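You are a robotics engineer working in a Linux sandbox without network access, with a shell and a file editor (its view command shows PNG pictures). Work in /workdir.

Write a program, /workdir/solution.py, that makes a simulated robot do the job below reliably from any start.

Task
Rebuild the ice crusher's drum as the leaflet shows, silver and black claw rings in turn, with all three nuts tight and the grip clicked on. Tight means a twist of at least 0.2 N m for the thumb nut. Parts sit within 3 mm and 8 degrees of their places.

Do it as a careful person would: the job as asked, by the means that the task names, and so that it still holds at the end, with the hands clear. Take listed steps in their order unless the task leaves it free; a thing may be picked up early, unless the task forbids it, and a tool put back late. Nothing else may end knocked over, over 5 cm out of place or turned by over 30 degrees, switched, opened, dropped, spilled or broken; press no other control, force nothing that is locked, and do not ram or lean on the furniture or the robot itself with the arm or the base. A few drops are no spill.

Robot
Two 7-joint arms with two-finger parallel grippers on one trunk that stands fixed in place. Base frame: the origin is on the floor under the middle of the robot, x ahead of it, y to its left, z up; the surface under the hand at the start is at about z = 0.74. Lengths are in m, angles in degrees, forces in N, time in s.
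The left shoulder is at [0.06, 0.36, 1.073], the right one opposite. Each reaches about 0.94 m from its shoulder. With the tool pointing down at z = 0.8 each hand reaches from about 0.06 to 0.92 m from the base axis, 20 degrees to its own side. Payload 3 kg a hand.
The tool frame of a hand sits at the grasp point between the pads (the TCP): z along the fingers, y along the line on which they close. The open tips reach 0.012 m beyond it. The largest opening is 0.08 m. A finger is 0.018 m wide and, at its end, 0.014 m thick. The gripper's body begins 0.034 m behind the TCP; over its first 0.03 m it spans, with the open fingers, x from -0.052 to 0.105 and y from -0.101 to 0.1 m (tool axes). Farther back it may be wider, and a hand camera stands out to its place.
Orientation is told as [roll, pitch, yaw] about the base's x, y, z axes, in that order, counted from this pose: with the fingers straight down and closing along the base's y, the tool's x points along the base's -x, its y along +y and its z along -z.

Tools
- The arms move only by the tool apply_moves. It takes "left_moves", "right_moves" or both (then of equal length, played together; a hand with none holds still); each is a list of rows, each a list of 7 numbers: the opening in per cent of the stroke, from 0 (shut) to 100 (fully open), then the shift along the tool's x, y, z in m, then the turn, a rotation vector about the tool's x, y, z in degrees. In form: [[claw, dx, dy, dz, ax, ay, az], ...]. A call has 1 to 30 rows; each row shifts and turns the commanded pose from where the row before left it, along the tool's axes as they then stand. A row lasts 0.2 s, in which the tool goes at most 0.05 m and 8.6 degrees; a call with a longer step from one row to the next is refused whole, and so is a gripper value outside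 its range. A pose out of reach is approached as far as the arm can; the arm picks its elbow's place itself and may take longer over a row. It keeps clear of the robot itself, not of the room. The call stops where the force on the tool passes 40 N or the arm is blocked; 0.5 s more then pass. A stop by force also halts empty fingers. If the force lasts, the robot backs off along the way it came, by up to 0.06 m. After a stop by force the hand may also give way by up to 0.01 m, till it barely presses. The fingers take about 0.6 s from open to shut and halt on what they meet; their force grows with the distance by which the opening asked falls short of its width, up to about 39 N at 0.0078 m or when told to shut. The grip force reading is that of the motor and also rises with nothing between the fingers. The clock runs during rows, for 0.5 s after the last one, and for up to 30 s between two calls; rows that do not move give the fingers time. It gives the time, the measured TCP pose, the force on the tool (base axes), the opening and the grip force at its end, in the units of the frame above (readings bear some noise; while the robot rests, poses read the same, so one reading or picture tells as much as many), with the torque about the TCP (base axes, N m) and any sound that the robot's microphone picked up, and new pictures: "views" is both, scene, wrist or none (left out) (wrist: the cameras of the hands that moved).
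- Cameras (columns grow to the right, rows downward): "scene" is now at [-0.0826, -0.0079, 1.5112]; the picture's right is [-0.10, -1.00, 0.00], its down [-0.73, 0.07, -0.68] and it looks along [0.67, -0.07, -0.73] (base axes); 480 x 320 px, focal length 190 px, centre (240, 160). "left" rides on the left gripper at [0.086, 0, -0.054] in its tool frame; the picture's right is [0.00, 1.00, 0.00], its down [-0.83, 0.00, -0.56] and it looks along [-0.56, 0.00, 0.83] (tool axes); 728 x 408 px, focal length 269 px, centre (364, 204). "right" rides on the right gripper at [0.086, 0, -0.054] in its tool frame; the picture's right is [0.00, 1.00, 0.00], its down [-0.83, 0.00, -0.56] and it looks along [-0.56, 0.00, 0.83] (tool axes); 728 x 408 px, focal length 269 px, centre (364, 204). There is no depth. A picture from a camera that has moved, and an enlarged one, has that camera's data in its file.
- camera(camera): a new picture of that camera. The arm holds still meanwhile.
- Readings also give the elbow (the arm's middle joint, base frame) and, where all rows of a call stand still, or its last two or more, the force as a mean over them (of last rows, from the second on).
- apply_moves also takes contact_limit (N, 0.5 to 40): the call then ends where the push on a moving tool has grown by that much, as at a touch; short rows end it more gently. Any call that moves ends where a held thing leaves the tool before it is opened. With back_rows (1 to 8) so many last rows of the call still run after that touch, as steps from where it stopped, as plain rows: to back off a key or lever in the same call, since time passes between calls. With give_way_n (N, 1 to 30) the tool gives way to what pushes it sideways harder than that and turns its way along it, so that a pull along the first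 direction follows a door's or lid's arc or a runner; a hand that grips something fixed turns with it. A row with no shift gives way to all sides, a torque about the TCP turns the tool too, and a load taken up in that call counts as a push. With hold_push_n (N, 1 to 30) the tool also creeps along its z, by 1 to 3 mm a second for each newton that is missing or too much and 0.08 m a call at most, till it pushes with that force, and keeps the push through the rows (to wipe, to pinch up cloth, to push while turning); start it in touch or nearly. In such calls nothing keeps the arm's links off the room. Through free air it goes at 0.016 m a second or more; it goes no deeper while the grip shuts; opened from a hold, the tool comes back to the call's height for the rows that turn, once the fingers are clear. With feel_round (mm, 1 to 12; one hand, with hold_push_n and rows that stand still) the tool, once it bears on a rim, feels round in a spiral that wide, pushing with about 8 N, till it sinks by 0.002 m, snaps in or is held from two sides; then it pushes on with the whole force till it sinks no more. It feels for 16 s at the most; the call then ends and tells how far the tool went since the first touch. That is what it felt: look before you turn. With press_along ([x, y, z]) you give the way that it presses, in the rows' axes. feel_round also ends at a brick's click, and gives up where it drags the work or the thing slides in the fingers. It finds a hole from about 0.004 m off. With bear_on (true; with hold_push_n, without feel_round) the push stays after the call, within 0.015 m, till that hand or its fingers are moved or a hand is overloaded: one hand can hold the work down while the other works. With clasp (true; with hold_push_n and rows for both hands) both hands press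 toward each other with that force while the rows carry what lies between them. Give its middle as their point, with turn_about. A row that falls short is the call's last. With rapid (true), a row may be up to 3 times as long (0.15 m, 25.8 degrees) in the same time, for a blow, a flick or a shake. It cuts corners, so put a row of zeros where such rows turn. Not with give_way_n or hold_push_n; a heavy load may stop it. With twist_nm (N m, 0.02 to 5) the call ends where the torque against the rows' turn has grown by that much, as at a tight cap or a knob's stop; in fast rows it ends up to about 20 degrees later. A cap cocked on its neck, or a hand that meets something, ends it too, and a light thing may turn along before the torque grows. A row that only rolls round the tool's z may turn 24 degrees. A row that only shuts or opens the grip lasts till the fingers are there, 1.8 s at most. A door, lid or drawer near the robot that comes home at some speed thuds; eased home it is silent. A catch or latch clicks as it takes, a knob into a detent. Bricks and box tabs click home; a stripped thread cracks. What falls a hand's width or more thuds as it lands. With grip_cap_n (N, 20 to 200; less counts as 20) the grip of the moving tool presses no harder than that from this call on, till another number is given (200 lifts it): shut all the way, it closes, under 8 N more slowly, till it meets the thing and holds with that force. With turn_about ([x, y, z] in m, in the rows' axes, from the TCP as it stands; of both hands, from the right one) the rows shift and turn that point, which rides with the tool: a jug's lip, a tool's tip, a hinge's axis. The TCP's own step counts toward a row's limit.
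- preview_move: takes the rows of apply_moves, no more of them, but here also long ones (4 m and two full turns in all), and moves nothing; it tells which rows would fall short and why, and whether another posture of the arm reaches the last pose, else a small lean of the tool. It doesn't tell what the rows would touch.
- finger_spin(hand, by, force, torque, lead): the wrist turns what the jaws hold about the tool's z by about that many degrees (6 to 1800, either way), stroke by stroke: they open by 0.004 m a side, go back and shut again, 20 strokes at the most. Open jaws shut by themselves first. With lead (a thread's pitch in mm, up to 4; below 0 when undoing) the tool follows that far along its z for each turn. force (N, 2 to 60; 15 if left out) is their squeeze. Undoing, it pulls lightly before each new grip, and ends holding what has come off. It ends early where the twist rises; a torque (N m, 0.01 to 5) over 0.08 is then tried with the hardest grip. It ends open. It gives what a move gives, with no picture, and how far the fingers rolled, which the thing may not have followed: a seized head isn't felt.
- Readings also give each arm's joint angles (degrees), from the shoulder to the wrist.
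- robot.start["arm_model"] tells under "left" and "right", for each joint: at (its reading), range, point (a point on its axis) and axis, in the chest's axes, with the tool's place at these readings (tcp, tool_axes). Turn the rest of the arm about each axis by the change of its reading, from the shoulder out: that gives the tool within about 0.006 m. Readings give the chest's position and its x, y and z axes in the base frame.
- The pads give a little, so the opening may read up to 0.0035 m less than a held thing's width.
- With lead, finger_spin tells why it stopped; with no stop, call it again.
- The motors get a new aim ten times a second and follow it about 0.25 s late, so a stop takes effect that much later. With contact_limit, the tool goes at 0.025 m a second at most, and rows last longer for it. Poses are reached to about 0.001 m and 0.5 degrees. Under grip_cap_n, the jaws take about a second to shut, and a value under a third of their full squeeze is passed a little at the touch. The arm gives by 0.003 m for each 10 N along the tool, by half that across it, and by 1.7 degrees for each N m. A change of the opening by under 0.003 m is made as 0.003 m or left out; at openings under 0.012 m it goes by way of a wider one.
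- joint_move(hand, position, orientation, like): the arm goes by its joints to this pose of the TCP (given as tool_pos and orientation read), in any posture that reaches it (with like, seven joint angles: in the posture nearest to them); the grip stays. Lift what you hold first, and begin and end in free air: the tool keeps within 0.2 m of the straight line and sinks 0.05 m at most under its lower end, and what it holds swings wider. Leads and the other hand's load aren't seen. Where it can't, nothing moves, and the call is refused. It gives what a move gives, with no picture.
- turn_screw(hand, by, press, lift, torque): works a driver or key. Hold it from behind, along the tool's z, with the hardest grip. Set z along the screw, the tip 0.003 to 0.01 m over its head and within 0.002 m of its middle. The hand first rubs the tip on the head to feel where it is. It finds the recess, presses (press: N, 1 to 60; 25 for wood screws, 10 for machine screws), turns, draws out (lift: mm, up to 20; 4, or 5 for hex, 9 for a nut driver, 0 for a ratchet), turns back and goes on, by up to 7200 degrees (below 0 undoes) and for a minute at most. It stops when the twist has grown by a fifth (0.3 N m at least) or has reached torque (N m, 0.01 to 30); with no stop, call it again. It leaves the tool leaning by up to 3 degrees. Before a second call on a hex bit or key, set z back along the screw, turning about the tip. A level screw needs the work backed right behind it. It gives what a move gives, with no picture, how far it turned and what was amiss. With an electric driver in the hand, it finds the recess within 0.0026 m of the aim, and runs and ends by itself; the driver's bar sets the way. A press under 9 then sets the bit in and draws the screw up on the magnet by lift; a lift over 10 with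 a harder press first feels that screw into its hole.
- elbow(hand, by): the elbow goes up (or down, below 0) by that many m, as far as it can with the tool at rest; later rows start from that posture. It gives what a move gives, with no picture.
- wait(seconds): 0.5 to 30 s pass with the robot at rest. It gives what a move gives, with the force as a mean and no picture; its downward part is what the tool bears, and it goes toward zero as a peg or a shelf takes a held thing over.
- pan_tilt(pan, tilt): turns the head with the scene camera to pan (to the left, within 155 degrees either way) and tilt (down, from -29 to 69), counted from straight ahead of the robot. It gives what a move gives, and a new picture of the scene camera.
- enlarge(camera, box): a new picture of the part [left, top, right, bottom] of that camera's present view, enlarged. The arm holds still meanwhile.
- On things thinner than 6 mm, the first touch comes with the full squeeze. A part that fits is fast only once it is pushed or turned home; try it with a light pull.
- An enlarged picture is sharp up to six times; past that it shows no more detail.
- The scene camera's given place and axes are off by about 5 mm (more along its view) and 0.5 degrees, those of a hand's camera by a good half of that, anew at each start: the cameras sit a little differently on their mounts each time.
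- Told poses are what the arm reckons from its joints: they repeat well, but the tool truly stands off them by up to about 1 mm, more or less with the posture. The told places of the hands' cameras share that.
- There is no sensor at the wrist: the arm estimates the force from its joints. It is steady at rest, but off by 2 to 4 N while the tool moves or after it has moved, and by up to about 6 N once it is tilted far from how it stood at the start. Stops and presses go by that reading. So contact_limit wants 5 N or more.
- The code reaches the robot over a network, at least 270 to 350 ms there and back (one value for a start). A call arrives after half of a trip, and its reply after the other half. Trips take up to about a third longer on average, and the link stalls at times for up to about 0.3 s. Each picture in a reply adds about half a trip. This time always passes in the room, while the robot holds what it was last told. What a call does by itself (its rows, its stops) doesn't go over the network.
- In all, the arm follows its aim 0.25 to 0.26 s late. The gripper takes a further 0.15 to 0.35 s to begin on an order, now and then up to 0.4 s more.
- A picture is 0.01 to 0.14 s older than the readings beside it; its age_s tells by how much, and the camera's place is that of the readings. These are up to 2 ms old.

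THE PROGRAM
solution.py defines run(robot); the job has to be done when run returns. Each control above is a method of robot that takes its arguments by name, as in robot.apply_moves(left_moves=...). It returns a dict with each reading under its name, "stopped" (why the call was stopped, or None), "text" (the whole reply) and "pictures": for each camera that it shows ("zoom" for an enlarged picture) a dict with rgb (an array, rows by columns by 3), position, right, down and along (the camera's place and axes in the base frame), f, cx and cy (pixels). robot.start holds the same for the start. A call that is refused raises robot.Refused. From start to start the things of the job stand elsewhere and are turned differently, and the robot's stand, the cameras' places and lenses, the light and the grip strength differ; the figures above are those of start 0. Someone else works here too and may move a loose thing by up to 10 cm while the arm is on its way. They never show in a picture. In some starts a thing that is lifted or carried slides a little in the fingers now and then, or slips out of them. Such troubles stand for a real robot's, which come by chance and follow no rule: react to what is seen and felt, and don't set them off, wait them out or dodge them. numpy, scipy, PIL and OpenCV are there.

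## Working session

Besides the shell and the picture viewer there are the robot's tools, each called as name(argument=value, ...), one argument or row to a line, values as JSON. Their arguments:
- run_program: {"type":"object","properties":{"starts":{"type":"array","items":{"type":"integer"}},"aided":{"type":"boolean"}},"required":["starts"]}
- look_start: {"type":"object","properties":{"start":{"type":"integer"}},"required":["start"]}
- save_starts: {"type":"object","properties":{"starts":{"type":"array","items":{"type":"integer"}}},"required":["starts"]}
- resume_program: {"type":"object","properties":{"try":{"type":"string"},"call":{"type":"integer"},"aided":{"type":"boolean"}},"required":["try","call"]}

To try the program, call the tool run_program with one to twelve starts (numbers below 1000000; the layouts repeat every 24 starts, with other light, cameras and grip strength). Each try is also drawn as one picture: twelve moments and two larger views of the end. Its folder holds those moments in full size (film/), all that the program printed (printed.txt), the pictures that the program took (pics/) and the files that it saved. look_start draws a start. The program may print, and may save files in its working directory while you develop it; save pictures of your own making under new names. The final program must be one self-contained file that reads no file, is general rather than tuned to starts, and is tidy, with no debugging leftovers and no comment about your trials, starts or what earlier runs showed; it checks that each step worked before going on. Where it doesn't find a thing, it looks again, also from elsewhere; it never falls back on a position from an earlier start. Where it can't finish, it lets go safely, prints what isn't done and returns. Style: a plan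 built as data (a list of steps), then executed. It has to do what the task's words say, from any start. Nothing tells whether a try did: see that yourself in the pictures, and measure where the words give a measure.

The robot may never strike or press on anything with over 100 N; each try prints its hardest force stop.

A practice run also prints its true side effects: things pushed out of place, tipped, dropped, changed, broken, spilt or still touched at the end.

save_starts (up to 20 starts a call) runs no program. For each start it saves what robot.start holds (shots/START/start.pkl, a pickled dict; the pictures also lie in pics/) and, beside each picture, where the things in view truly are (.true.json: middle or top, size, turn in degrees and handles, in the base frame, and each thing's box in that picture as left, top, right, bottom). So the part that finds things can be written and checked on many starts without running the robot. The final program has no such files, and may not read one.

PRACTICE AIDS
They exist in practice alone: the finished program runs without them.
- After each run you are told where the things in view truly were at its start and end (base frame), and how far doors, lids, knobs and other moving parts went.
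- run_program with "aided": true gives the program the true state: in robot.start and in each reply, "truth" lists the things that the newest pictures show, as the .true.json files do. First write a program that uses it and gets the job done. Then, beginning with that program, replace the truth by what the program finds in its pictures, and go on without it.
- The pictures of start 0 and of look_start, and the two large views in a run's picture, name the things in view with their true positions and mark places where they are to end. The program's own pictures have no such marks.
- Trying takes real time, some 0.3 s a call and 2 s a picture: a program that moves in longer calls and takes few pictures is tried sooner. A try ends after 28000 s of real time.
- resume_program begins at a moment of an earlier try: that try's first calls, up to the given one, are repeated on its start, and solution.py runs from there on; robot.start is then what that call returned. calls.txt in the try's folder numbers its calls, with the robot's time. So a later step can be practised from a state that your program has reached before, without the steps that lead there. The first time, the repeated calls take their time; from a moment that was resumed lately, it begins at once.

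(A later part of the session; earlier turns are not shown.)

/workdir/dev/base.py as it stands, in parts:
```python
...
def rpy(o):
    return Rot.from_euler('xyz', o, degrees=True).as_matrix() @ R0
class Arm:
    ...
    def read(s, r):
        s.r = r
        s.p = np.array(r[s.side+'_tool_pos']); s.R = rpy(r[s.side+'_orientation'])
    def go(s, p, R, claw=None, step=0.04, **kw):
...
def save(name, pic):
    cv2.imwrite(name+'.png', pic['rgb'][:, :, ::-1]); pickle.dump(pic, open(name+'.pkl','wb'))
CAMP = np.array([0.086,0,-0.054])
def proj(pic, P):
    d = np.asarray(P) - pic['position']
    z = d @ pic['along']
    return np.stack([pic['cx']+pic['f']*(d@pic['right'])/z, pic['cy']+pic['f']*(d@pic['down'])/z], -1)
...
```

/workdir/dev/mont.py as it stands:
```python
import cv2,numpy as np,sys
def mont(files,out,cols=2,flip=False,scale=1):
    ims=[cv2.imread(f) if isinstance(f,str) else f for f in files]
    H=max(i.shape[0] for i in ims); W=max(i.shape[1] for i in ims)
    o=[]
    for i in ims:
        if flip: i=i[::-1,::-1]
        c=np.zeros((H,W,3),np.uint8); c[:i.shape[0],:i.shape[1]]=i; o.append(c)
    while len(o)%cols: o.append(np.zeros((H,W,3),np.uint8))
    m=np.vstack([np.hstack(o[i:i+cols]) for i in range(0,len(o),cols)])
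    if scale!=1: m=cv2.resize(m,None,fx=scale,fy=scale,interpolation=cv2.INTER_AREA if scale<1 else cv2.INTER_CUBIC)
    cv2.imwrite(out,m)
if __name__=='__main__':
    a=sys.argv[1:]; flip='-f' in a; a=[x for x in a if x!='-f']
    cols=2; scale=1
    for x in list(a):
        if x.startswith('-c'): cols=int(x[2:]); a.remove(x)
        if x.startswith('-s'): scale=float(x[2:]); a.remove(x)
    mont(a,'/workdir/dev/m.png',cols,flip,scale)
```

View /workdir/dev/m.png

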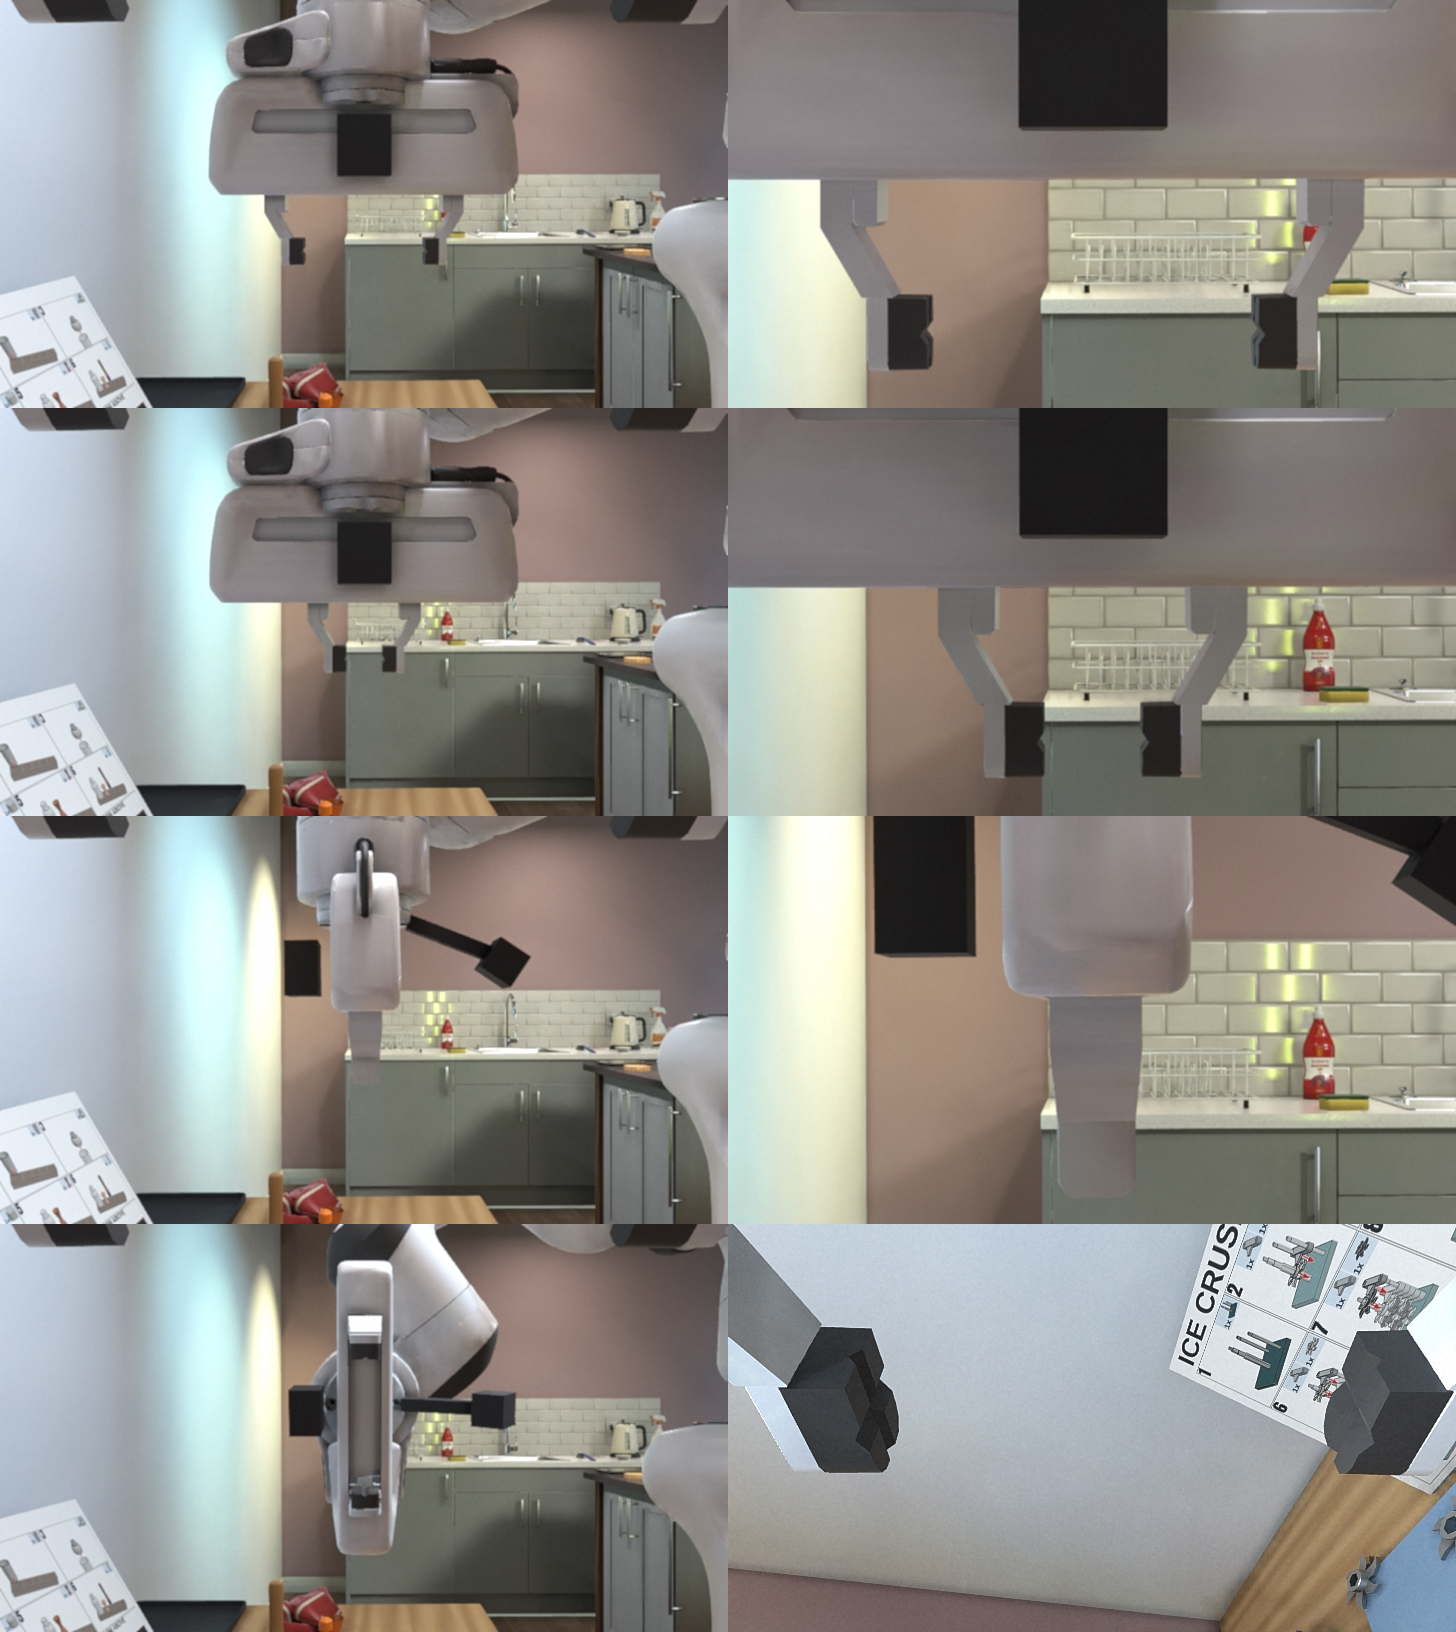

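```bash
cd /workdir; cat dev/base.py > solution.py; cat >> solution.py <<'EOF'
def run(robot):
    A = Arm(robot, 'right'); B = Arm(robot, 'left')
    B.go([0.5,0.35,1.1], rpy([0,0,0]))
    A.go([0.68,-0.05,1.0], rpy([0,0,0]))
    def mv(rows, **kw):
        r = robot.apply_moves(right_moves=rows, **kw); A.read(r)
        print(rows[0][1:], len(rows), r['right_tool_pos'], r['right_orientation'], r['right_ft_force'], r['time_s'])
        return r
    z=[100,0,0,0,0,0,0]
    mv([z]); mv([z]*5)
    for k in range(5): mv([[100,0.0003,0,0,0,0,0]])
    for k in range(5): mv([[100,-0.0003,0,0,0,0,0]])
    for k in range(4): mv([[100,0,0.0003,0,0,0,0]])
    for k in range(4): mv([[100,0,-0.0003,0,0,0,0]])
    for k in range(3): mv([[100,0,0,0,0,0,0.3]])
    for k in range(3): mv([[100,0,0,0,0,0.3,0]])
    for k in range(3): mv([[100,0,0,0.005,0,0,0]])
    for k in range(3): mv([[100,0,0,-0.005,0,0,0]])
    for k in range(3):
        mv([[100,0,0.04,0,0,0,0]]*3); mv([z]); mv([[100,0,-0.04,0,0,0,0]]*3); r=mv([z])
    print(r['text']); print(r.keys())
    r=robot.preview_move(right_moves=[[100,-0.1,0,0.2,0,0,0],[100,-0.2,0,0,0,0,0],[100,0.2,0,0,0,0,-100],[100,0,0,0,0,0,-100],[100,0,0,0,0,0,-100]]); print(r)
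    r=robot.preview_move(right_moves=[[100,0,0,0.02,0,0,0]]); print(r)
    k=0
    def shots(A,P,lst,nm):
        for i,(pitch,yaw,dist,zoom) in enumerate(lst):
            R = rpy([0,pitch,yaw]); al = R @ np.array([-0.5625,0,0.8268])
            A.go(np.array(P) - al*dist - R@CAMP, R)
            r = robot.wait(seconds=0.5); print(r[A.side+'_joint angles'])
            pic = robot.camera(camera=A.side)['pictures'][A.side]; save('%s_w%d'%(nm,i),pic)
            u,v = proj(pic,P); w,h=364/zoom,204/zoom
            r = robot.enlarge(camera=A.side, box=[u-w,v-h,u+w,v+h]); pic=r['pictures']['zoom']; pic['tool']=(A.r[A.side+'_tool_pos'],A.r[A.side+'_orientation']); save('%s_z%d'%(nm,i),pic)
    A.go([0.62,-0.05,1.05], rpy([0,0,0]))
    shots(A,[0.72,-0.02,0.83],[(0,-60,0.32,2.4),(0,0,0.32,2.4),(-25,0,0.32,2.2),(15,0,0.32,2.6),(0,60,0.32,2.4),(0,110,0.32,2.4),(0,160,0.32,2.4),(35,180,0.30,3),(45,210,0.30,3)],'R')
    shots(A,[0.72,-0.02,0.88],[(45,180,0.19,4),(0,180,0.19,4),(0,90,0.19,4),(0,0,0.19,4),(-25,0,0.22,4)],'Rt')
EOF
```

```text
(no output)
```

run_program(
  starts=[0],
  aided=true,
)

```text
start 0: the program ran to its end; ended at 121 s after 105 calls; force stops 0; side effects: none; picture: runs/006_start0/film.png
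truly, at the start (base frame, m): silver claw ring middle [0.562, 0.31, 0.757], turned 13.0 degrees; comb piece middle [0.531, -0.25, 0.759], turned -66.0 degrees; black claw ring middle [0.668, 0.155, 0.759], turned -73.0 degrees; comb piece middle [0.54, -0.383, 0.759], turned 97.0 degrees; silver claw ring middle [0.815, 0.288, 0.759], turned -88.0 degrees; comb piece middle [0.668, -0.259, 0.759], turned -92.0 degrees; black claw ring middle [0.529, 0.167, 0.759], turned 13.0 degrees; comb piece middle [0.672, -0.332, 0.759], turned 99.0 degrees; silver claw ring middle [0.77, 0.155, 0.759], turned -22.0 degrees; comb piece middle [0.772, -0.259, 0.759], turned -86.0 degrees; black claw ring middle [0.693, 0.297, 0.759], turned 17.0 degrees; comb piece middle [0.77, -0.358, 0.759], turned -120.0 degrees; top plate middle [0.763, -0.179, 0.757], turned -90.0 degrees; brass bush middle [0.474, -0.076, 0.751], turned -75.0 degrees; crank arm middle [0.574, 0.0, 0.767], turned 149.0 degrees; thumb nut middle [0.602, -0.149, 0.758], turned 123.0 degrees
truly, at the end (base frame, m): silver claw ring middle [0.562, 0.31, 0.757], turned 13.0 degrees; comb piece middle [0.531, -0.25, 0.759], turned -66.0 degrees; black claw ring middle [0.668, 0.155, 0.759], turned -73.0 degrees; comb piece middle [0.54, -0.383, 0.759], turned 97.0 degrees; silver claw ring middle [0.815, 0.288, 0.759], turned -88.0 degrees; comb piece middle [0.668, -0.259, 0.759], turned -92.0 degrees; black claw ring middle [0.529, 0.167, 0.759], turned 13.0 degrees; comb piece middle [0.672, -0.332, 0.759], turned 99.0 degrees; silver claw ring middle [0.77, 0.155, 0.759], turned -22.0 degrees; comb piece middle [0.772, -0.259, 0.759], turned -86.0 degrees; black claw ring middle [0.693, 0.297, 0.759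], turned 17.0 degrees; comb piece middle [0.77, -0.358, 0.759], turned -120.0 degrees; top plate middle [0.763, -0.179, 0.757], turned -90.0 degrees; brass bush middle [0.474, -0.076, 0.751], turned -75.0 degrees; crank arm middle [0.574, 0.0, 0.767], turned 149.0 degrees; thumb nut middle [0.602, -0.149, 0.758], turned 123.0 degrees
t_top_z': [0.752, 0.766]}, {'name': 'comb piece', 'centre': [0.772, -0.259, 0.759], 'size': [0.04, 0.075, 0.014], 'yaw': -86.0, 'tilt': 0, 'foot_top_z': [0.752, 0.766]}, {'name': 'black claw ring', 'centre': [0.693, 0.297, 0.759], 'size': [0.065, 0.066, 0.014], 'yaw': 17.0, 'tilt': 0, 'foot_top_z': [0.752, 0.766]}, {'name': 'comb piece', 'centre': [0.77, -0.358, 0.759], 'size': [0.04, 0.075, 0.014], 'yaw': -120.0, 'tilt': 0, 'foot_top_z': [0.752, 0.766]}, {'name': 'top plate', 'centre': [0.763, -0.179, 0.757], 'size': [0.078, 0.078, 0.01], 'yaw': -90.0, 'tilt': 0, 'foot_top_z': [0.752, 0.762]}, {'name': 'brass bush', 'centre': [0.474, -0.076, 0.751], 'size': [0.028, 0.028, 0.022], 'yaw': -75.0, 'tilt': 180, 'foot_top_z': [0.74, 0.762]}, {'name': 'crank arm', 'centre': [0.574, 0.0, 0.767], 'size': [0.102, 0.023, 0.03], 'yaw': 149.0, 'tilt': 0, 'foot_top_z': [0.752, 0.782]}, {'name': 'thumb nut', 'centre': [0.602, -0.149, 0.758], 'size': [0.027, 0.027, 0.012], 'yaw': 123.0, 'tilt': 0, 'foot_top_z': [0.752, 0.764]}], 'pictures': {}}
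right [ 0.6203 -0.0498  1.0497] [-0.1, -0.1, -0.2] None
right [0.6728 0.0619 1.0404] [-0.3, 0.1, -59.9] None
[34.1, 39.3, 0.5, 65.3, -0.2, 75.5, 94.3]
right [ 0.6258 -0.0198  1.0404] [0.4, -0.4, -0.1] None
[23.6, 20.8, 8.5, 95.2, -3.2, 63.7, 33.3]
right [ 0.5453 -0.0208  0.9816] [-0.1, -24.9, 0.2] None
[31.9, 7.6, 3.8, 128.9, -33.7, 27.1, 63.6]
right [ 0.6842 -0.02    1.0573] [0.1, 15.1, 0.1] None
[22.1, 45.2, 8.5, 51.4, 1.2, 96.9, 28.8]
right [ 0.6732 -0.1016  1.041 ] [-0.3, -0.1, 60.1] None
[10.2, 22.4, 15.0, 93.3, -6.5, 64.9, -33.1]
right [ 0.7521 -0.1088  1.0402] [0.4, -0.2, 109.8] None
[6.5, 39.0, 20.3, 68.3, -12.8, 75.3, -83.8]
right [ 0.79   -0.0674  1.0401] [0.0, 0.2, 146.1] None
[16.7, 62.3, 19.1, 26.3, -17.0, 92.5, -121.0]
right [ 0.6765 -0.0207  1.0374] [0.1, 35.1, -179.9] None
[12.2, 19.2, 19.1, 108.1, -47.8, 30.4, -114.2]
right [ 0.6518 -0.059   1.0249] [0.1, 44.8, -149.7] None
[-3.7, 16.5, 24.1, 123.1, -53.1, -3.3, -139.1]
right [ 0.6621 -0.0204  0.9677] [-0.3, 45.0, 179.3] None
[33.9, 22.6, -6.0, 112.1, -75.9, 18.4, -82.0]
right [ 0.7399 -0.0187  0.9836] [-0.2, -0.1, -179.9] None
[14.7, 47.0, 19.5, 63.1, -14.9, 72.1, -147.2]
right [ 0.7206 -0.0416  0.9833] [0.1, 0.0, 90.3] None
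[21.2, 38.6, 6.3, 75.2, -4.3, 66.5, -62.3]
right [ 0.7    -0.0196  0.9832] [0.0, -0.1, -0.4] None
[33.3, 36.6, -7.1, 78.7, 4.6, 64.9, 25.8]
right [ 0.6313 -0.0213  0.9797] [-0.2, -25.2, 0.5] None
[50.4, 18.9, -19.6, 116.0, -16.7, 25.9, 46.3]
```

```bash
cd /workdir/runs/006_start0; cut -c1-700 printed.txt | head -72 | sed 's/, 0, 0, 0\]/]/' | grep -v "^left_"; python3 ../../dev/mont.py -f -c3 -s0.75 R_z[0-8].png Rt_z[0-4].png
```

```text
left [0.4998 0.3504 1.1007] [-0.2, -0.1, -0.1] None
right [ 0.68   -0.0503  1.0005] [-0.1, 0.1, -0.1] None
[0, 0, 0] 1 [0.6796, -0.0503, 1.0002] [0.1, 0.0, -0.1] [1.0, 0.0, -1.7] 4.4
[0, 0, 0] 5 [0.6796, -0.0503, 1.0002] [0.1, 0.0, -0.1] [1.1, -0.1, -1.6] 6.2
[0.0003, 0, 0] 1 [0.6796, -0.0503, 1.0002] [0.1, 0.0, -0.1] [1.1, -0.1, -1.7] 7.3
[0.0003, 0, 0] 1 [0.6796, -0.0503, 1.0002] [0.1, 0.0, -0.1] [0.9, -0.1, -1.6] 8.3
[0.0003, 0, 0] 1 [0.6791, -0.0503, 1.0001] [0.1, -0.1, -0.1] [2.3, -0.4, -1.7] 9.3
[0.0003, 0, 0] 1 [0.6793, -0.0505, 0.9999] [0.1, 0.0, -0.1] [2.3, -0.5, -1.8] 10.3
[0.0003, 0, 0] 1 [0.6782, -0.0504, 0.9998] [0.1, 0.0, -0.1] [3.1, 0.0, -1.4] 11.4
[-0.0003, 0, 0] 1 [0.6783, -0.0504, 0.9999] [0.1, 0.0, -0.1] [3.1, -0.2, -1.5] 12.4
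[-0.0003, 0, 0] 1 [0.6793, -0.0504, 0.9998] [0.1, 0.0, -0.1] [1.9, 0.2, -1.8] 13.4
[-0.0003, 0, 0] 1 [0.6792, -0.0503, 0.9998] [0.1, 0.0, -0.1] [1.9, 0.0, -1.7] 14.4
[-0.0003, 0, 0] 1 [0.6792, -0.0504, 0.9998] [0.1, 0.0, -0.1] [1.9, 0.0, -1.8] 15.4
[-0.0003, 0, 0] 1 [0.6801, -0.0506, 0.9998] [0.1, 0.0, -0.1] [1.2, 0.1, -1.0] 16.5
[0, 0.0003, 0] 1 [0.6801, -0.0506, 0.9998] [0.1, 0.0, -0.1] [1.4, 0.1, -1.0] 17.5
[0, 0.0003, 0] 1 [0.6802, -0.0496, 0.9999] [0.1, 0.0, -0.1] [1.5, -0.6, -1.2] 18.6
[0, 0.0003, 0] 1 [0.6803, -0.0496, 0.9999] [0.1, 0.0, -0.1] [1.6, -0.6, -1.1] 19.6
[0, 0.0003, 0] 1 [0.6803, -0.0497, 0.9999] [0.1, 0.0, -0.1] [1.6, -0.5, -1.1] 20.6
[0, -0.0003, 0] 1 [0.6803, -0.0496, 0.9999] [0.1, 0.0, -0.1] [1.5, -0.7, -1.1] 21.6
[0, -0.0003, 0] 1 [0.6803, -0.0496, 0.9999] [0.1, 0.0, -0.1] [1.5, -0.6, -1.1] 22.7
[0, -0.0003, 0] 1 [0.6803, -0.0496, 0.9999] [0.1, 0.0, -0.1] [1.5, -0.6, -1.1] 23.8
[0, -0.0003, 0] 1 [0.6804, -0.0508, 0.9998] [0.1, 0.0, -0.1] [1.4, -0.5, -1.3] 24.8
[0, 0, 0, 0, 0, 0.3] 1 [0.6803, -0.0508, 0.9998] [0.1, 0.0, -0.1] [1.3, -0.5, -1.3] 25.9
[0, 0, 0, 0, 0, 0.3] 1 [0.6803, -0.0507, 0.9998] [0.1, 0.0, -0.6] [0.7, 0.0, -1.0] 26.9
[0, 0, 0, 0, 0, 0.3] 1 [0.6803, -0.0508, 0.9998] [0.1, 0.0, -0.6] [0.7, -0.1, -1.1] 27.9
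[0, 0, 0, 0, 0.3, 0] 1 [0.6803, -0.0508, 0.9998] [0.1, 0.0, -0.6] [0.8, 0.0, -1.0] 29.0
[0, 0, 0, 0, 0.3, 0] 1 [0.6801, -0.0507, 0.9999] [0.1, 0.5, -1.1] [1.0, 0.0, -0.9] 30.1
[0, 0, 0, 0, 0.3, 0] 1 [0.6803, -0.0507, 1.0001] [0.2, 0.9, -1.1] [1.1, -0.2, -0.9] 31.1
[0, 0, 0.005] 1 [0.6801, -0.0504, 0.9948] [0.1, 1.0, -1.1] [1.1, -0.3, 0.9] 32.1
[0, 0, 0.005] 1 [0.6801, -0.0503, 0.9898] [0.1, 1.0, -1.1] [0.0, -1.0, 0.3] 33.2
[0, 0, 0.005] 1 [0.6801, -0.0503, 0.9846] [0.1, 1.0, -1.1] [0.8, -0.2, -0.8] 34.2
[0, 0, -0.005] 1 [0.6803, -0.0503, 0.9899] [0.2, 1.0, -1.1] [1.2, -0.7, -2.6] 35.2
[0, 0, -0.005] 1 [0.6799, -0.0504, 0.995] [0.1, 1.0, -1.1] [1.4, -0.3, -3.3] 36.3
[0, 0, -0.005] 1 [0.68, -0.0505, 1.0003] [0.2, 0.9, -1.1] [1.9, 0.0, -3.0] 37.3
[0, 0.04, 0] 3 [0.6818, 0.0691, 1.0] [0.0, 1.0, -1.2] [0.8, 0.1, -1.0] 38.8
[0, 0, 0] 1 [0.6815, 0.0696, 1.0] [0.2, 1.0, -1.1] [2.2, 0.1, -1.2] 39.8
[0, -0.04, 0] 3 [0.6809, -0.049, 0.9987] [-0.1, 0.9, -0.7] [-0.6, 1.8, 0.4] 42.0
[0, 0, 0] 1 [0.6807, -0.0501, 0.9999] [-0.1, 0.9, -0.7] [-0.1, 2.5, -0.2] 43.8
[0, 0.04, 0] 3 [0.6815, 0.0696, 0.9997] [-0.3, 0.9, -0.7] [2.2, 0.2, -1.6] 45.3
[0, 0, 0] 1 [0.6819, 0.0697, 0.9995] [-0.1, 0.9, -0.7] [1.8, 0.7, -1.3] 46.3
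[0, -0.04, 0] 3 [0.6795, -0.0508, 0.9999] [0.1, 0.8, -0.6] [1.8, 2.7, -2.0] 47.8
[0, 0, 0] 1 [0.6799, -0.0504, 0.9999] [-0.1, 0.9, -0.7] [2.1, 1.2, -1.7] 48.8
[0, 0.04, 0] 3 [0.6817, 0.069, 0.9992] [-0.3, 0.9, -0.7] [2.6, -1.8, -1.7] 50.2
[0, 0, 0] 1 [0.6816, 0.0695, 0.9994] [-0.1, 0.9, -0.7] [2.4, -0.7, -2.1] 51.2
[0, -0.04, 0] 3 [0.6794, -0.0498, 1.0002] [0.1, 0.8, -0.6] [1.7, 1.3, 1.1] 52.7
[0, 0, 0] 1 [0.6797, -0.0504, 1.0] [-0.1, 0.9, -0.7] [2.5, 0.0, 0.5] 53.7
time_s: 53.7
right_tool_pos: [0.6797, -0.0504, 1.0]
right_orientation: [-0.1, 0.9, -0.7]
right_ft_force: [2.5, 0.0, 0.5]
right_mean force: [2.5, -0.11, 0.51]
right_torque: [0.13, 0.03, -0.09]
right_grip_width: 0.08
right_finger_force: 0.1
right_joint angles: [21.4, 29.7, 6.3, 87.1, -3.1, 64.2, 29.0]
right_elbow: [0.2691, -0.2679, 1.3072]
right joints allow a turn about the tool's z of: [100.0, -260.0]
chest position: [0.0, -0.0, 1.073]
chest axes: [[1.0, 0.0, 0.0], [0.0, 1.0, 0.0], [0.0, 0.0, 1.0]]
head pan, tilt: [-5.5, 47.3]
dict_keys(['stopped', 'text', 'time_s', 'left_tool_pos', 'left_orientation', 'left_ft_force', 'left_mean force', 'left_torque', 'left_grip_width', 'left_finger_force', 'left_joint angles', 'left_elbow', 'right_tool_pos', 'right_orientation', 'right_ft_force', 'right_mean force', 'right_torque', 'right_grip_width', 'right_finger_force', 'right_joint angles', 'right_elbow', "right joints allow a turn about the tool's z of", 'chest position', 'chest axes', 'head pan, tilt', 'truth', 'pictures'])
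{'stopped': None, 'text': 'right hand would fall short: row 2, 3, 5 (row 2: the arm is stretched; short by 0.177 m and 0.0 degrees; another posture of the arm reaches the last pose)', 'right hand would fall short': 'row 2, 3, 5 (row 2: the arm is stretched; short by 0.177 m and 0.0 degrees; another posture of the arm reaches the last pose)', 'truth': [{'name': 'silver claw ring', 'centre': [0.562, 0.31, 0.757], 'size': [0.066, 0.065, 0.014], 'yaw': 13.0, 'tilt': 19, 'foot_top_z': [0.737, 0.777]}, {'name': 'comb piece', 'centre': [0.531, -0.25, 0.759], 'size': [0.04, 0.075, 0.014], 'yaw': -66.0, 'tilt': 0, 'foot_top_z': [0.752, 0.766]}, {'name': 'black claw ring', 'centre': [0.668, 0.155, 0.7
{'stopped': None, 'text': 'every row is in reach', 'every row is in reach': '', 'truth': [{'name': 'silver claw ring', 'centre': [0.562, 0.31, 0.757], 'size': [0.066, 0.065, 0.014], 'yaw': 13.0, 'tilt': 19, 'foot_top_z': [0.737, 0.777]}, {'name': 'comb piece', 'centre': [0.531, -0.25, 0.759], 'size': [0.04, 0.075, 0.014], 'yaw': -66.0, 'tilt': 0, 'foot_top_z': [0.752, 0.766]}, {'name': 'black claw ring', 'centre': [0.668, 0.155, 0.759], 'size': [0.065, 0.066, 0.014], 'yaw': -73.0, 'tilt': 0, 'foot_top_z': [0.752, 0.766]}, {'name': 'comb piece', 'centre': [0.54, -0.383, 0.759], 'size': [0.04, 0.075, 0.014], 'yaw': 97.0, 'tilt': 0, 'foot_top_z': [0.752, 0.766]}, {'name': 'silver claw ring', 'c
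```

View /workdir/dev/m.png

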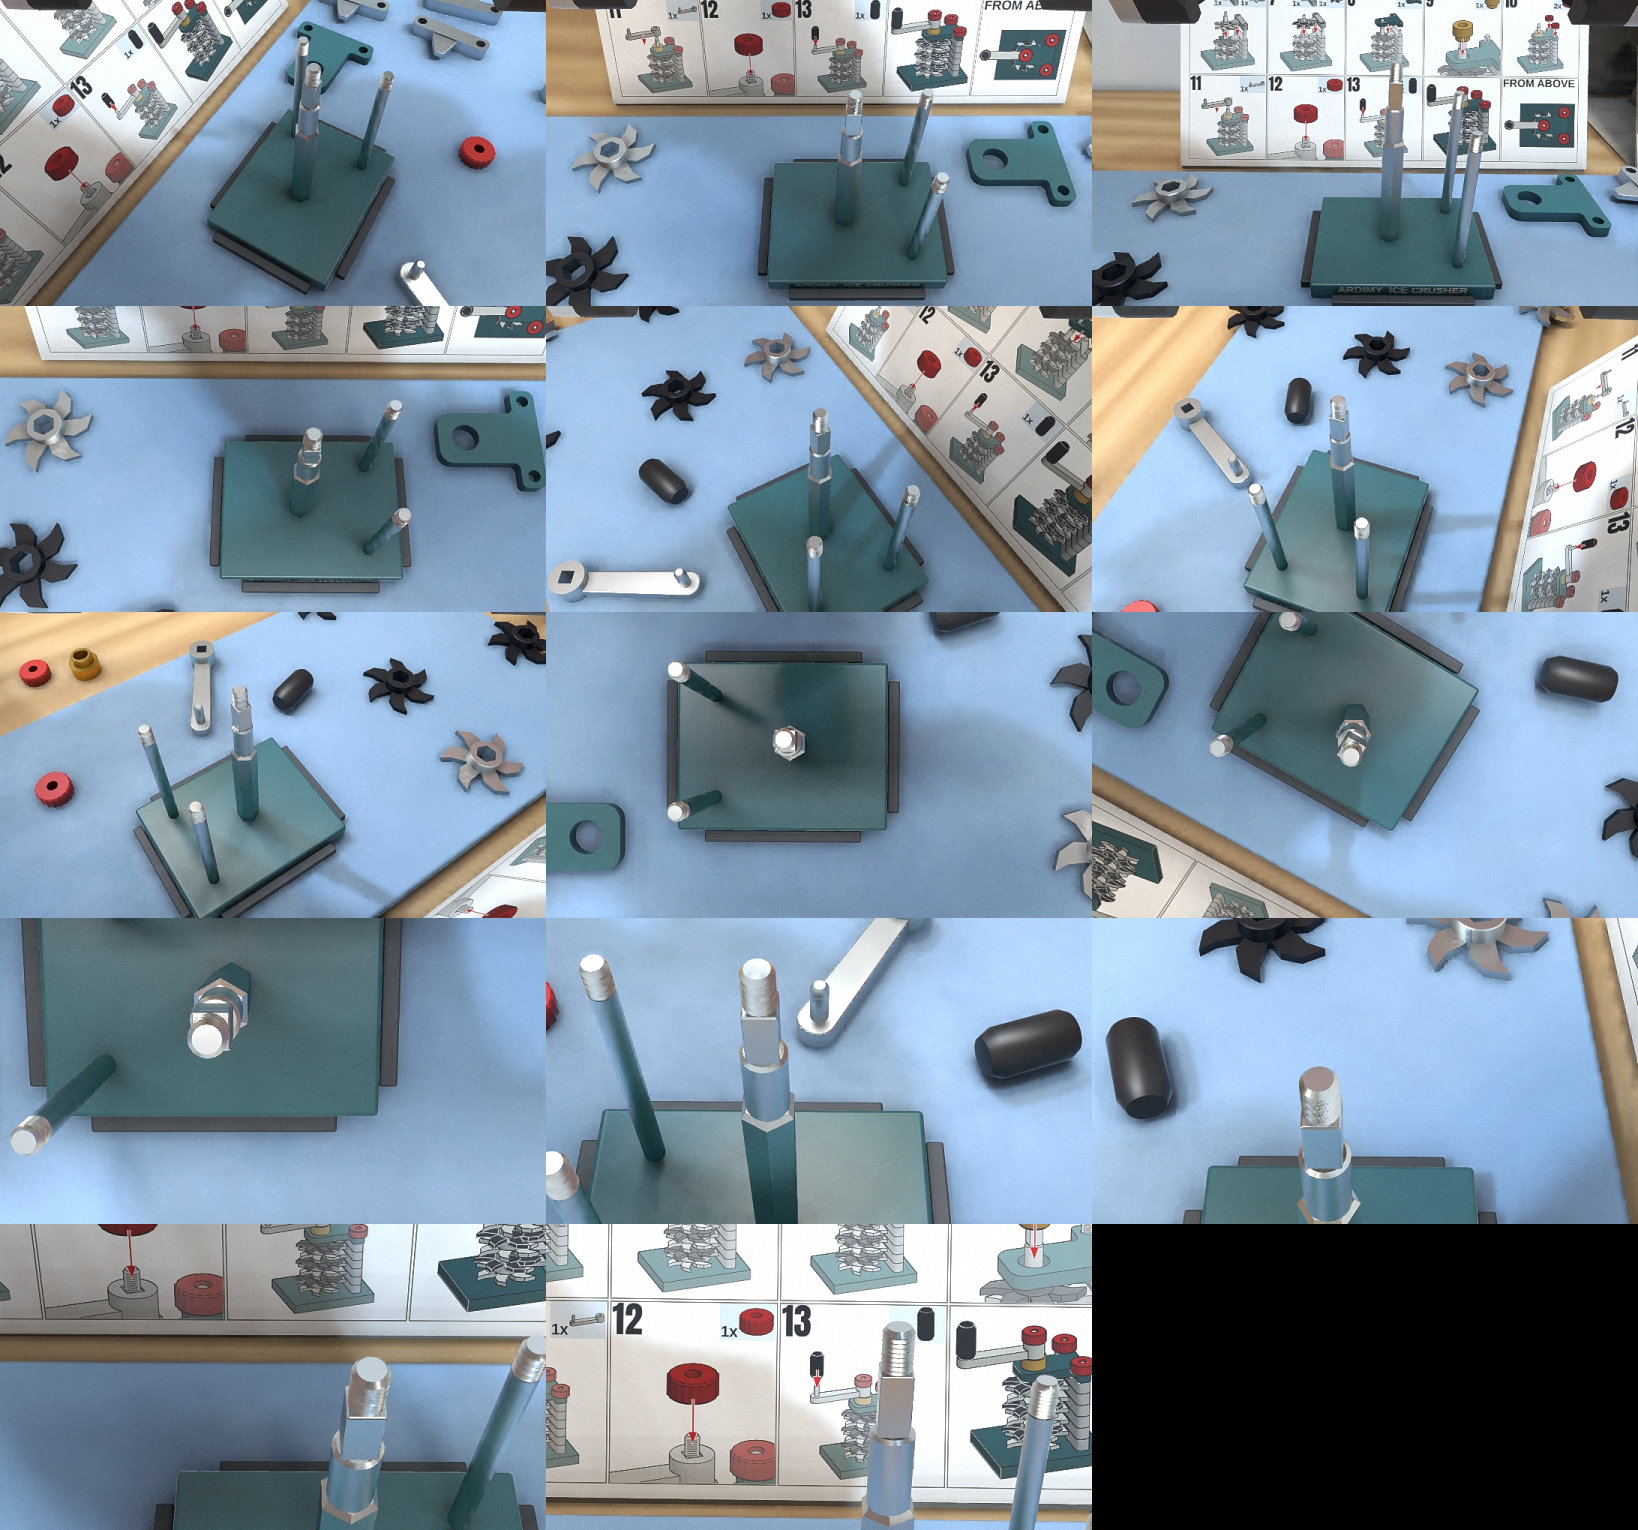

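```bash
cd /workdir; cat > dev/rect.py <<'EOF'
import numpy as np, cv2, pickle
def rectify(pic, c, z, half, res, yaw=0):
    n=int(2*half/res); g=(np.arange(n)-n/2+0.5)*res
    X,Y=np.meshgrid(g,-g); a=np.radians(yaw)
    P=np.stack([c[0]+X*np.cos(a)-Y*np.sin(a), c[1]+X*np.sin(a)+Y*np.cos(a), np.full_like(X,z)],-1)-pic['position']
    d=P@pic['along']; u=pic['cx']+pic['f']*(P@pic['right'])/d-0.5; v=pic['cy']+pic['f']*(P@pic['down'])/d-0.5
    return cv2.remap(pic['rgb'][:,:,::-1].copy(),u.astype('f4'),v.astype('f4'),cv2.INTER_CUBIC)
def grid(im,res):
    im=im.copy(); n=im.shape[0]; s=0.01/res
    for k in range(-10,11):
        p=int(round(n/2+k*s))
        if 0<=p<n:
            col=(0,0,255) if k==0 else (0,160,0)
            im[p,::3]=col; im[::3,p]=col
    return im
if __name__=='__main__':
    from mont import mont
    L=lambda n:pickle.load(open('/workdir/runs/004_start0/'+n+'.pkl','rb'))
    res=0.0001
    o=[grid(rectify(L('black_top'),(0.529,0.167),0.757,0.04,res,13),res),
       grid(rectify(L('comb_top'),(0.531,-0.25),0.766,0.04,res,-66),res),
       grid(rectify(L('plate_obl'),(0.763,-0.179),0.762,0.05,res*1.25,-90),res*1.25),
       grid(rectify(L('crank_top'),(0.574,0.0),0.76,0.06,res*1.5,149),res*1.5)]
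    mont(o,'/workdir/dev/m.png')
EOF
cd dev; python3 rect.py
```

```text
(no output)
```

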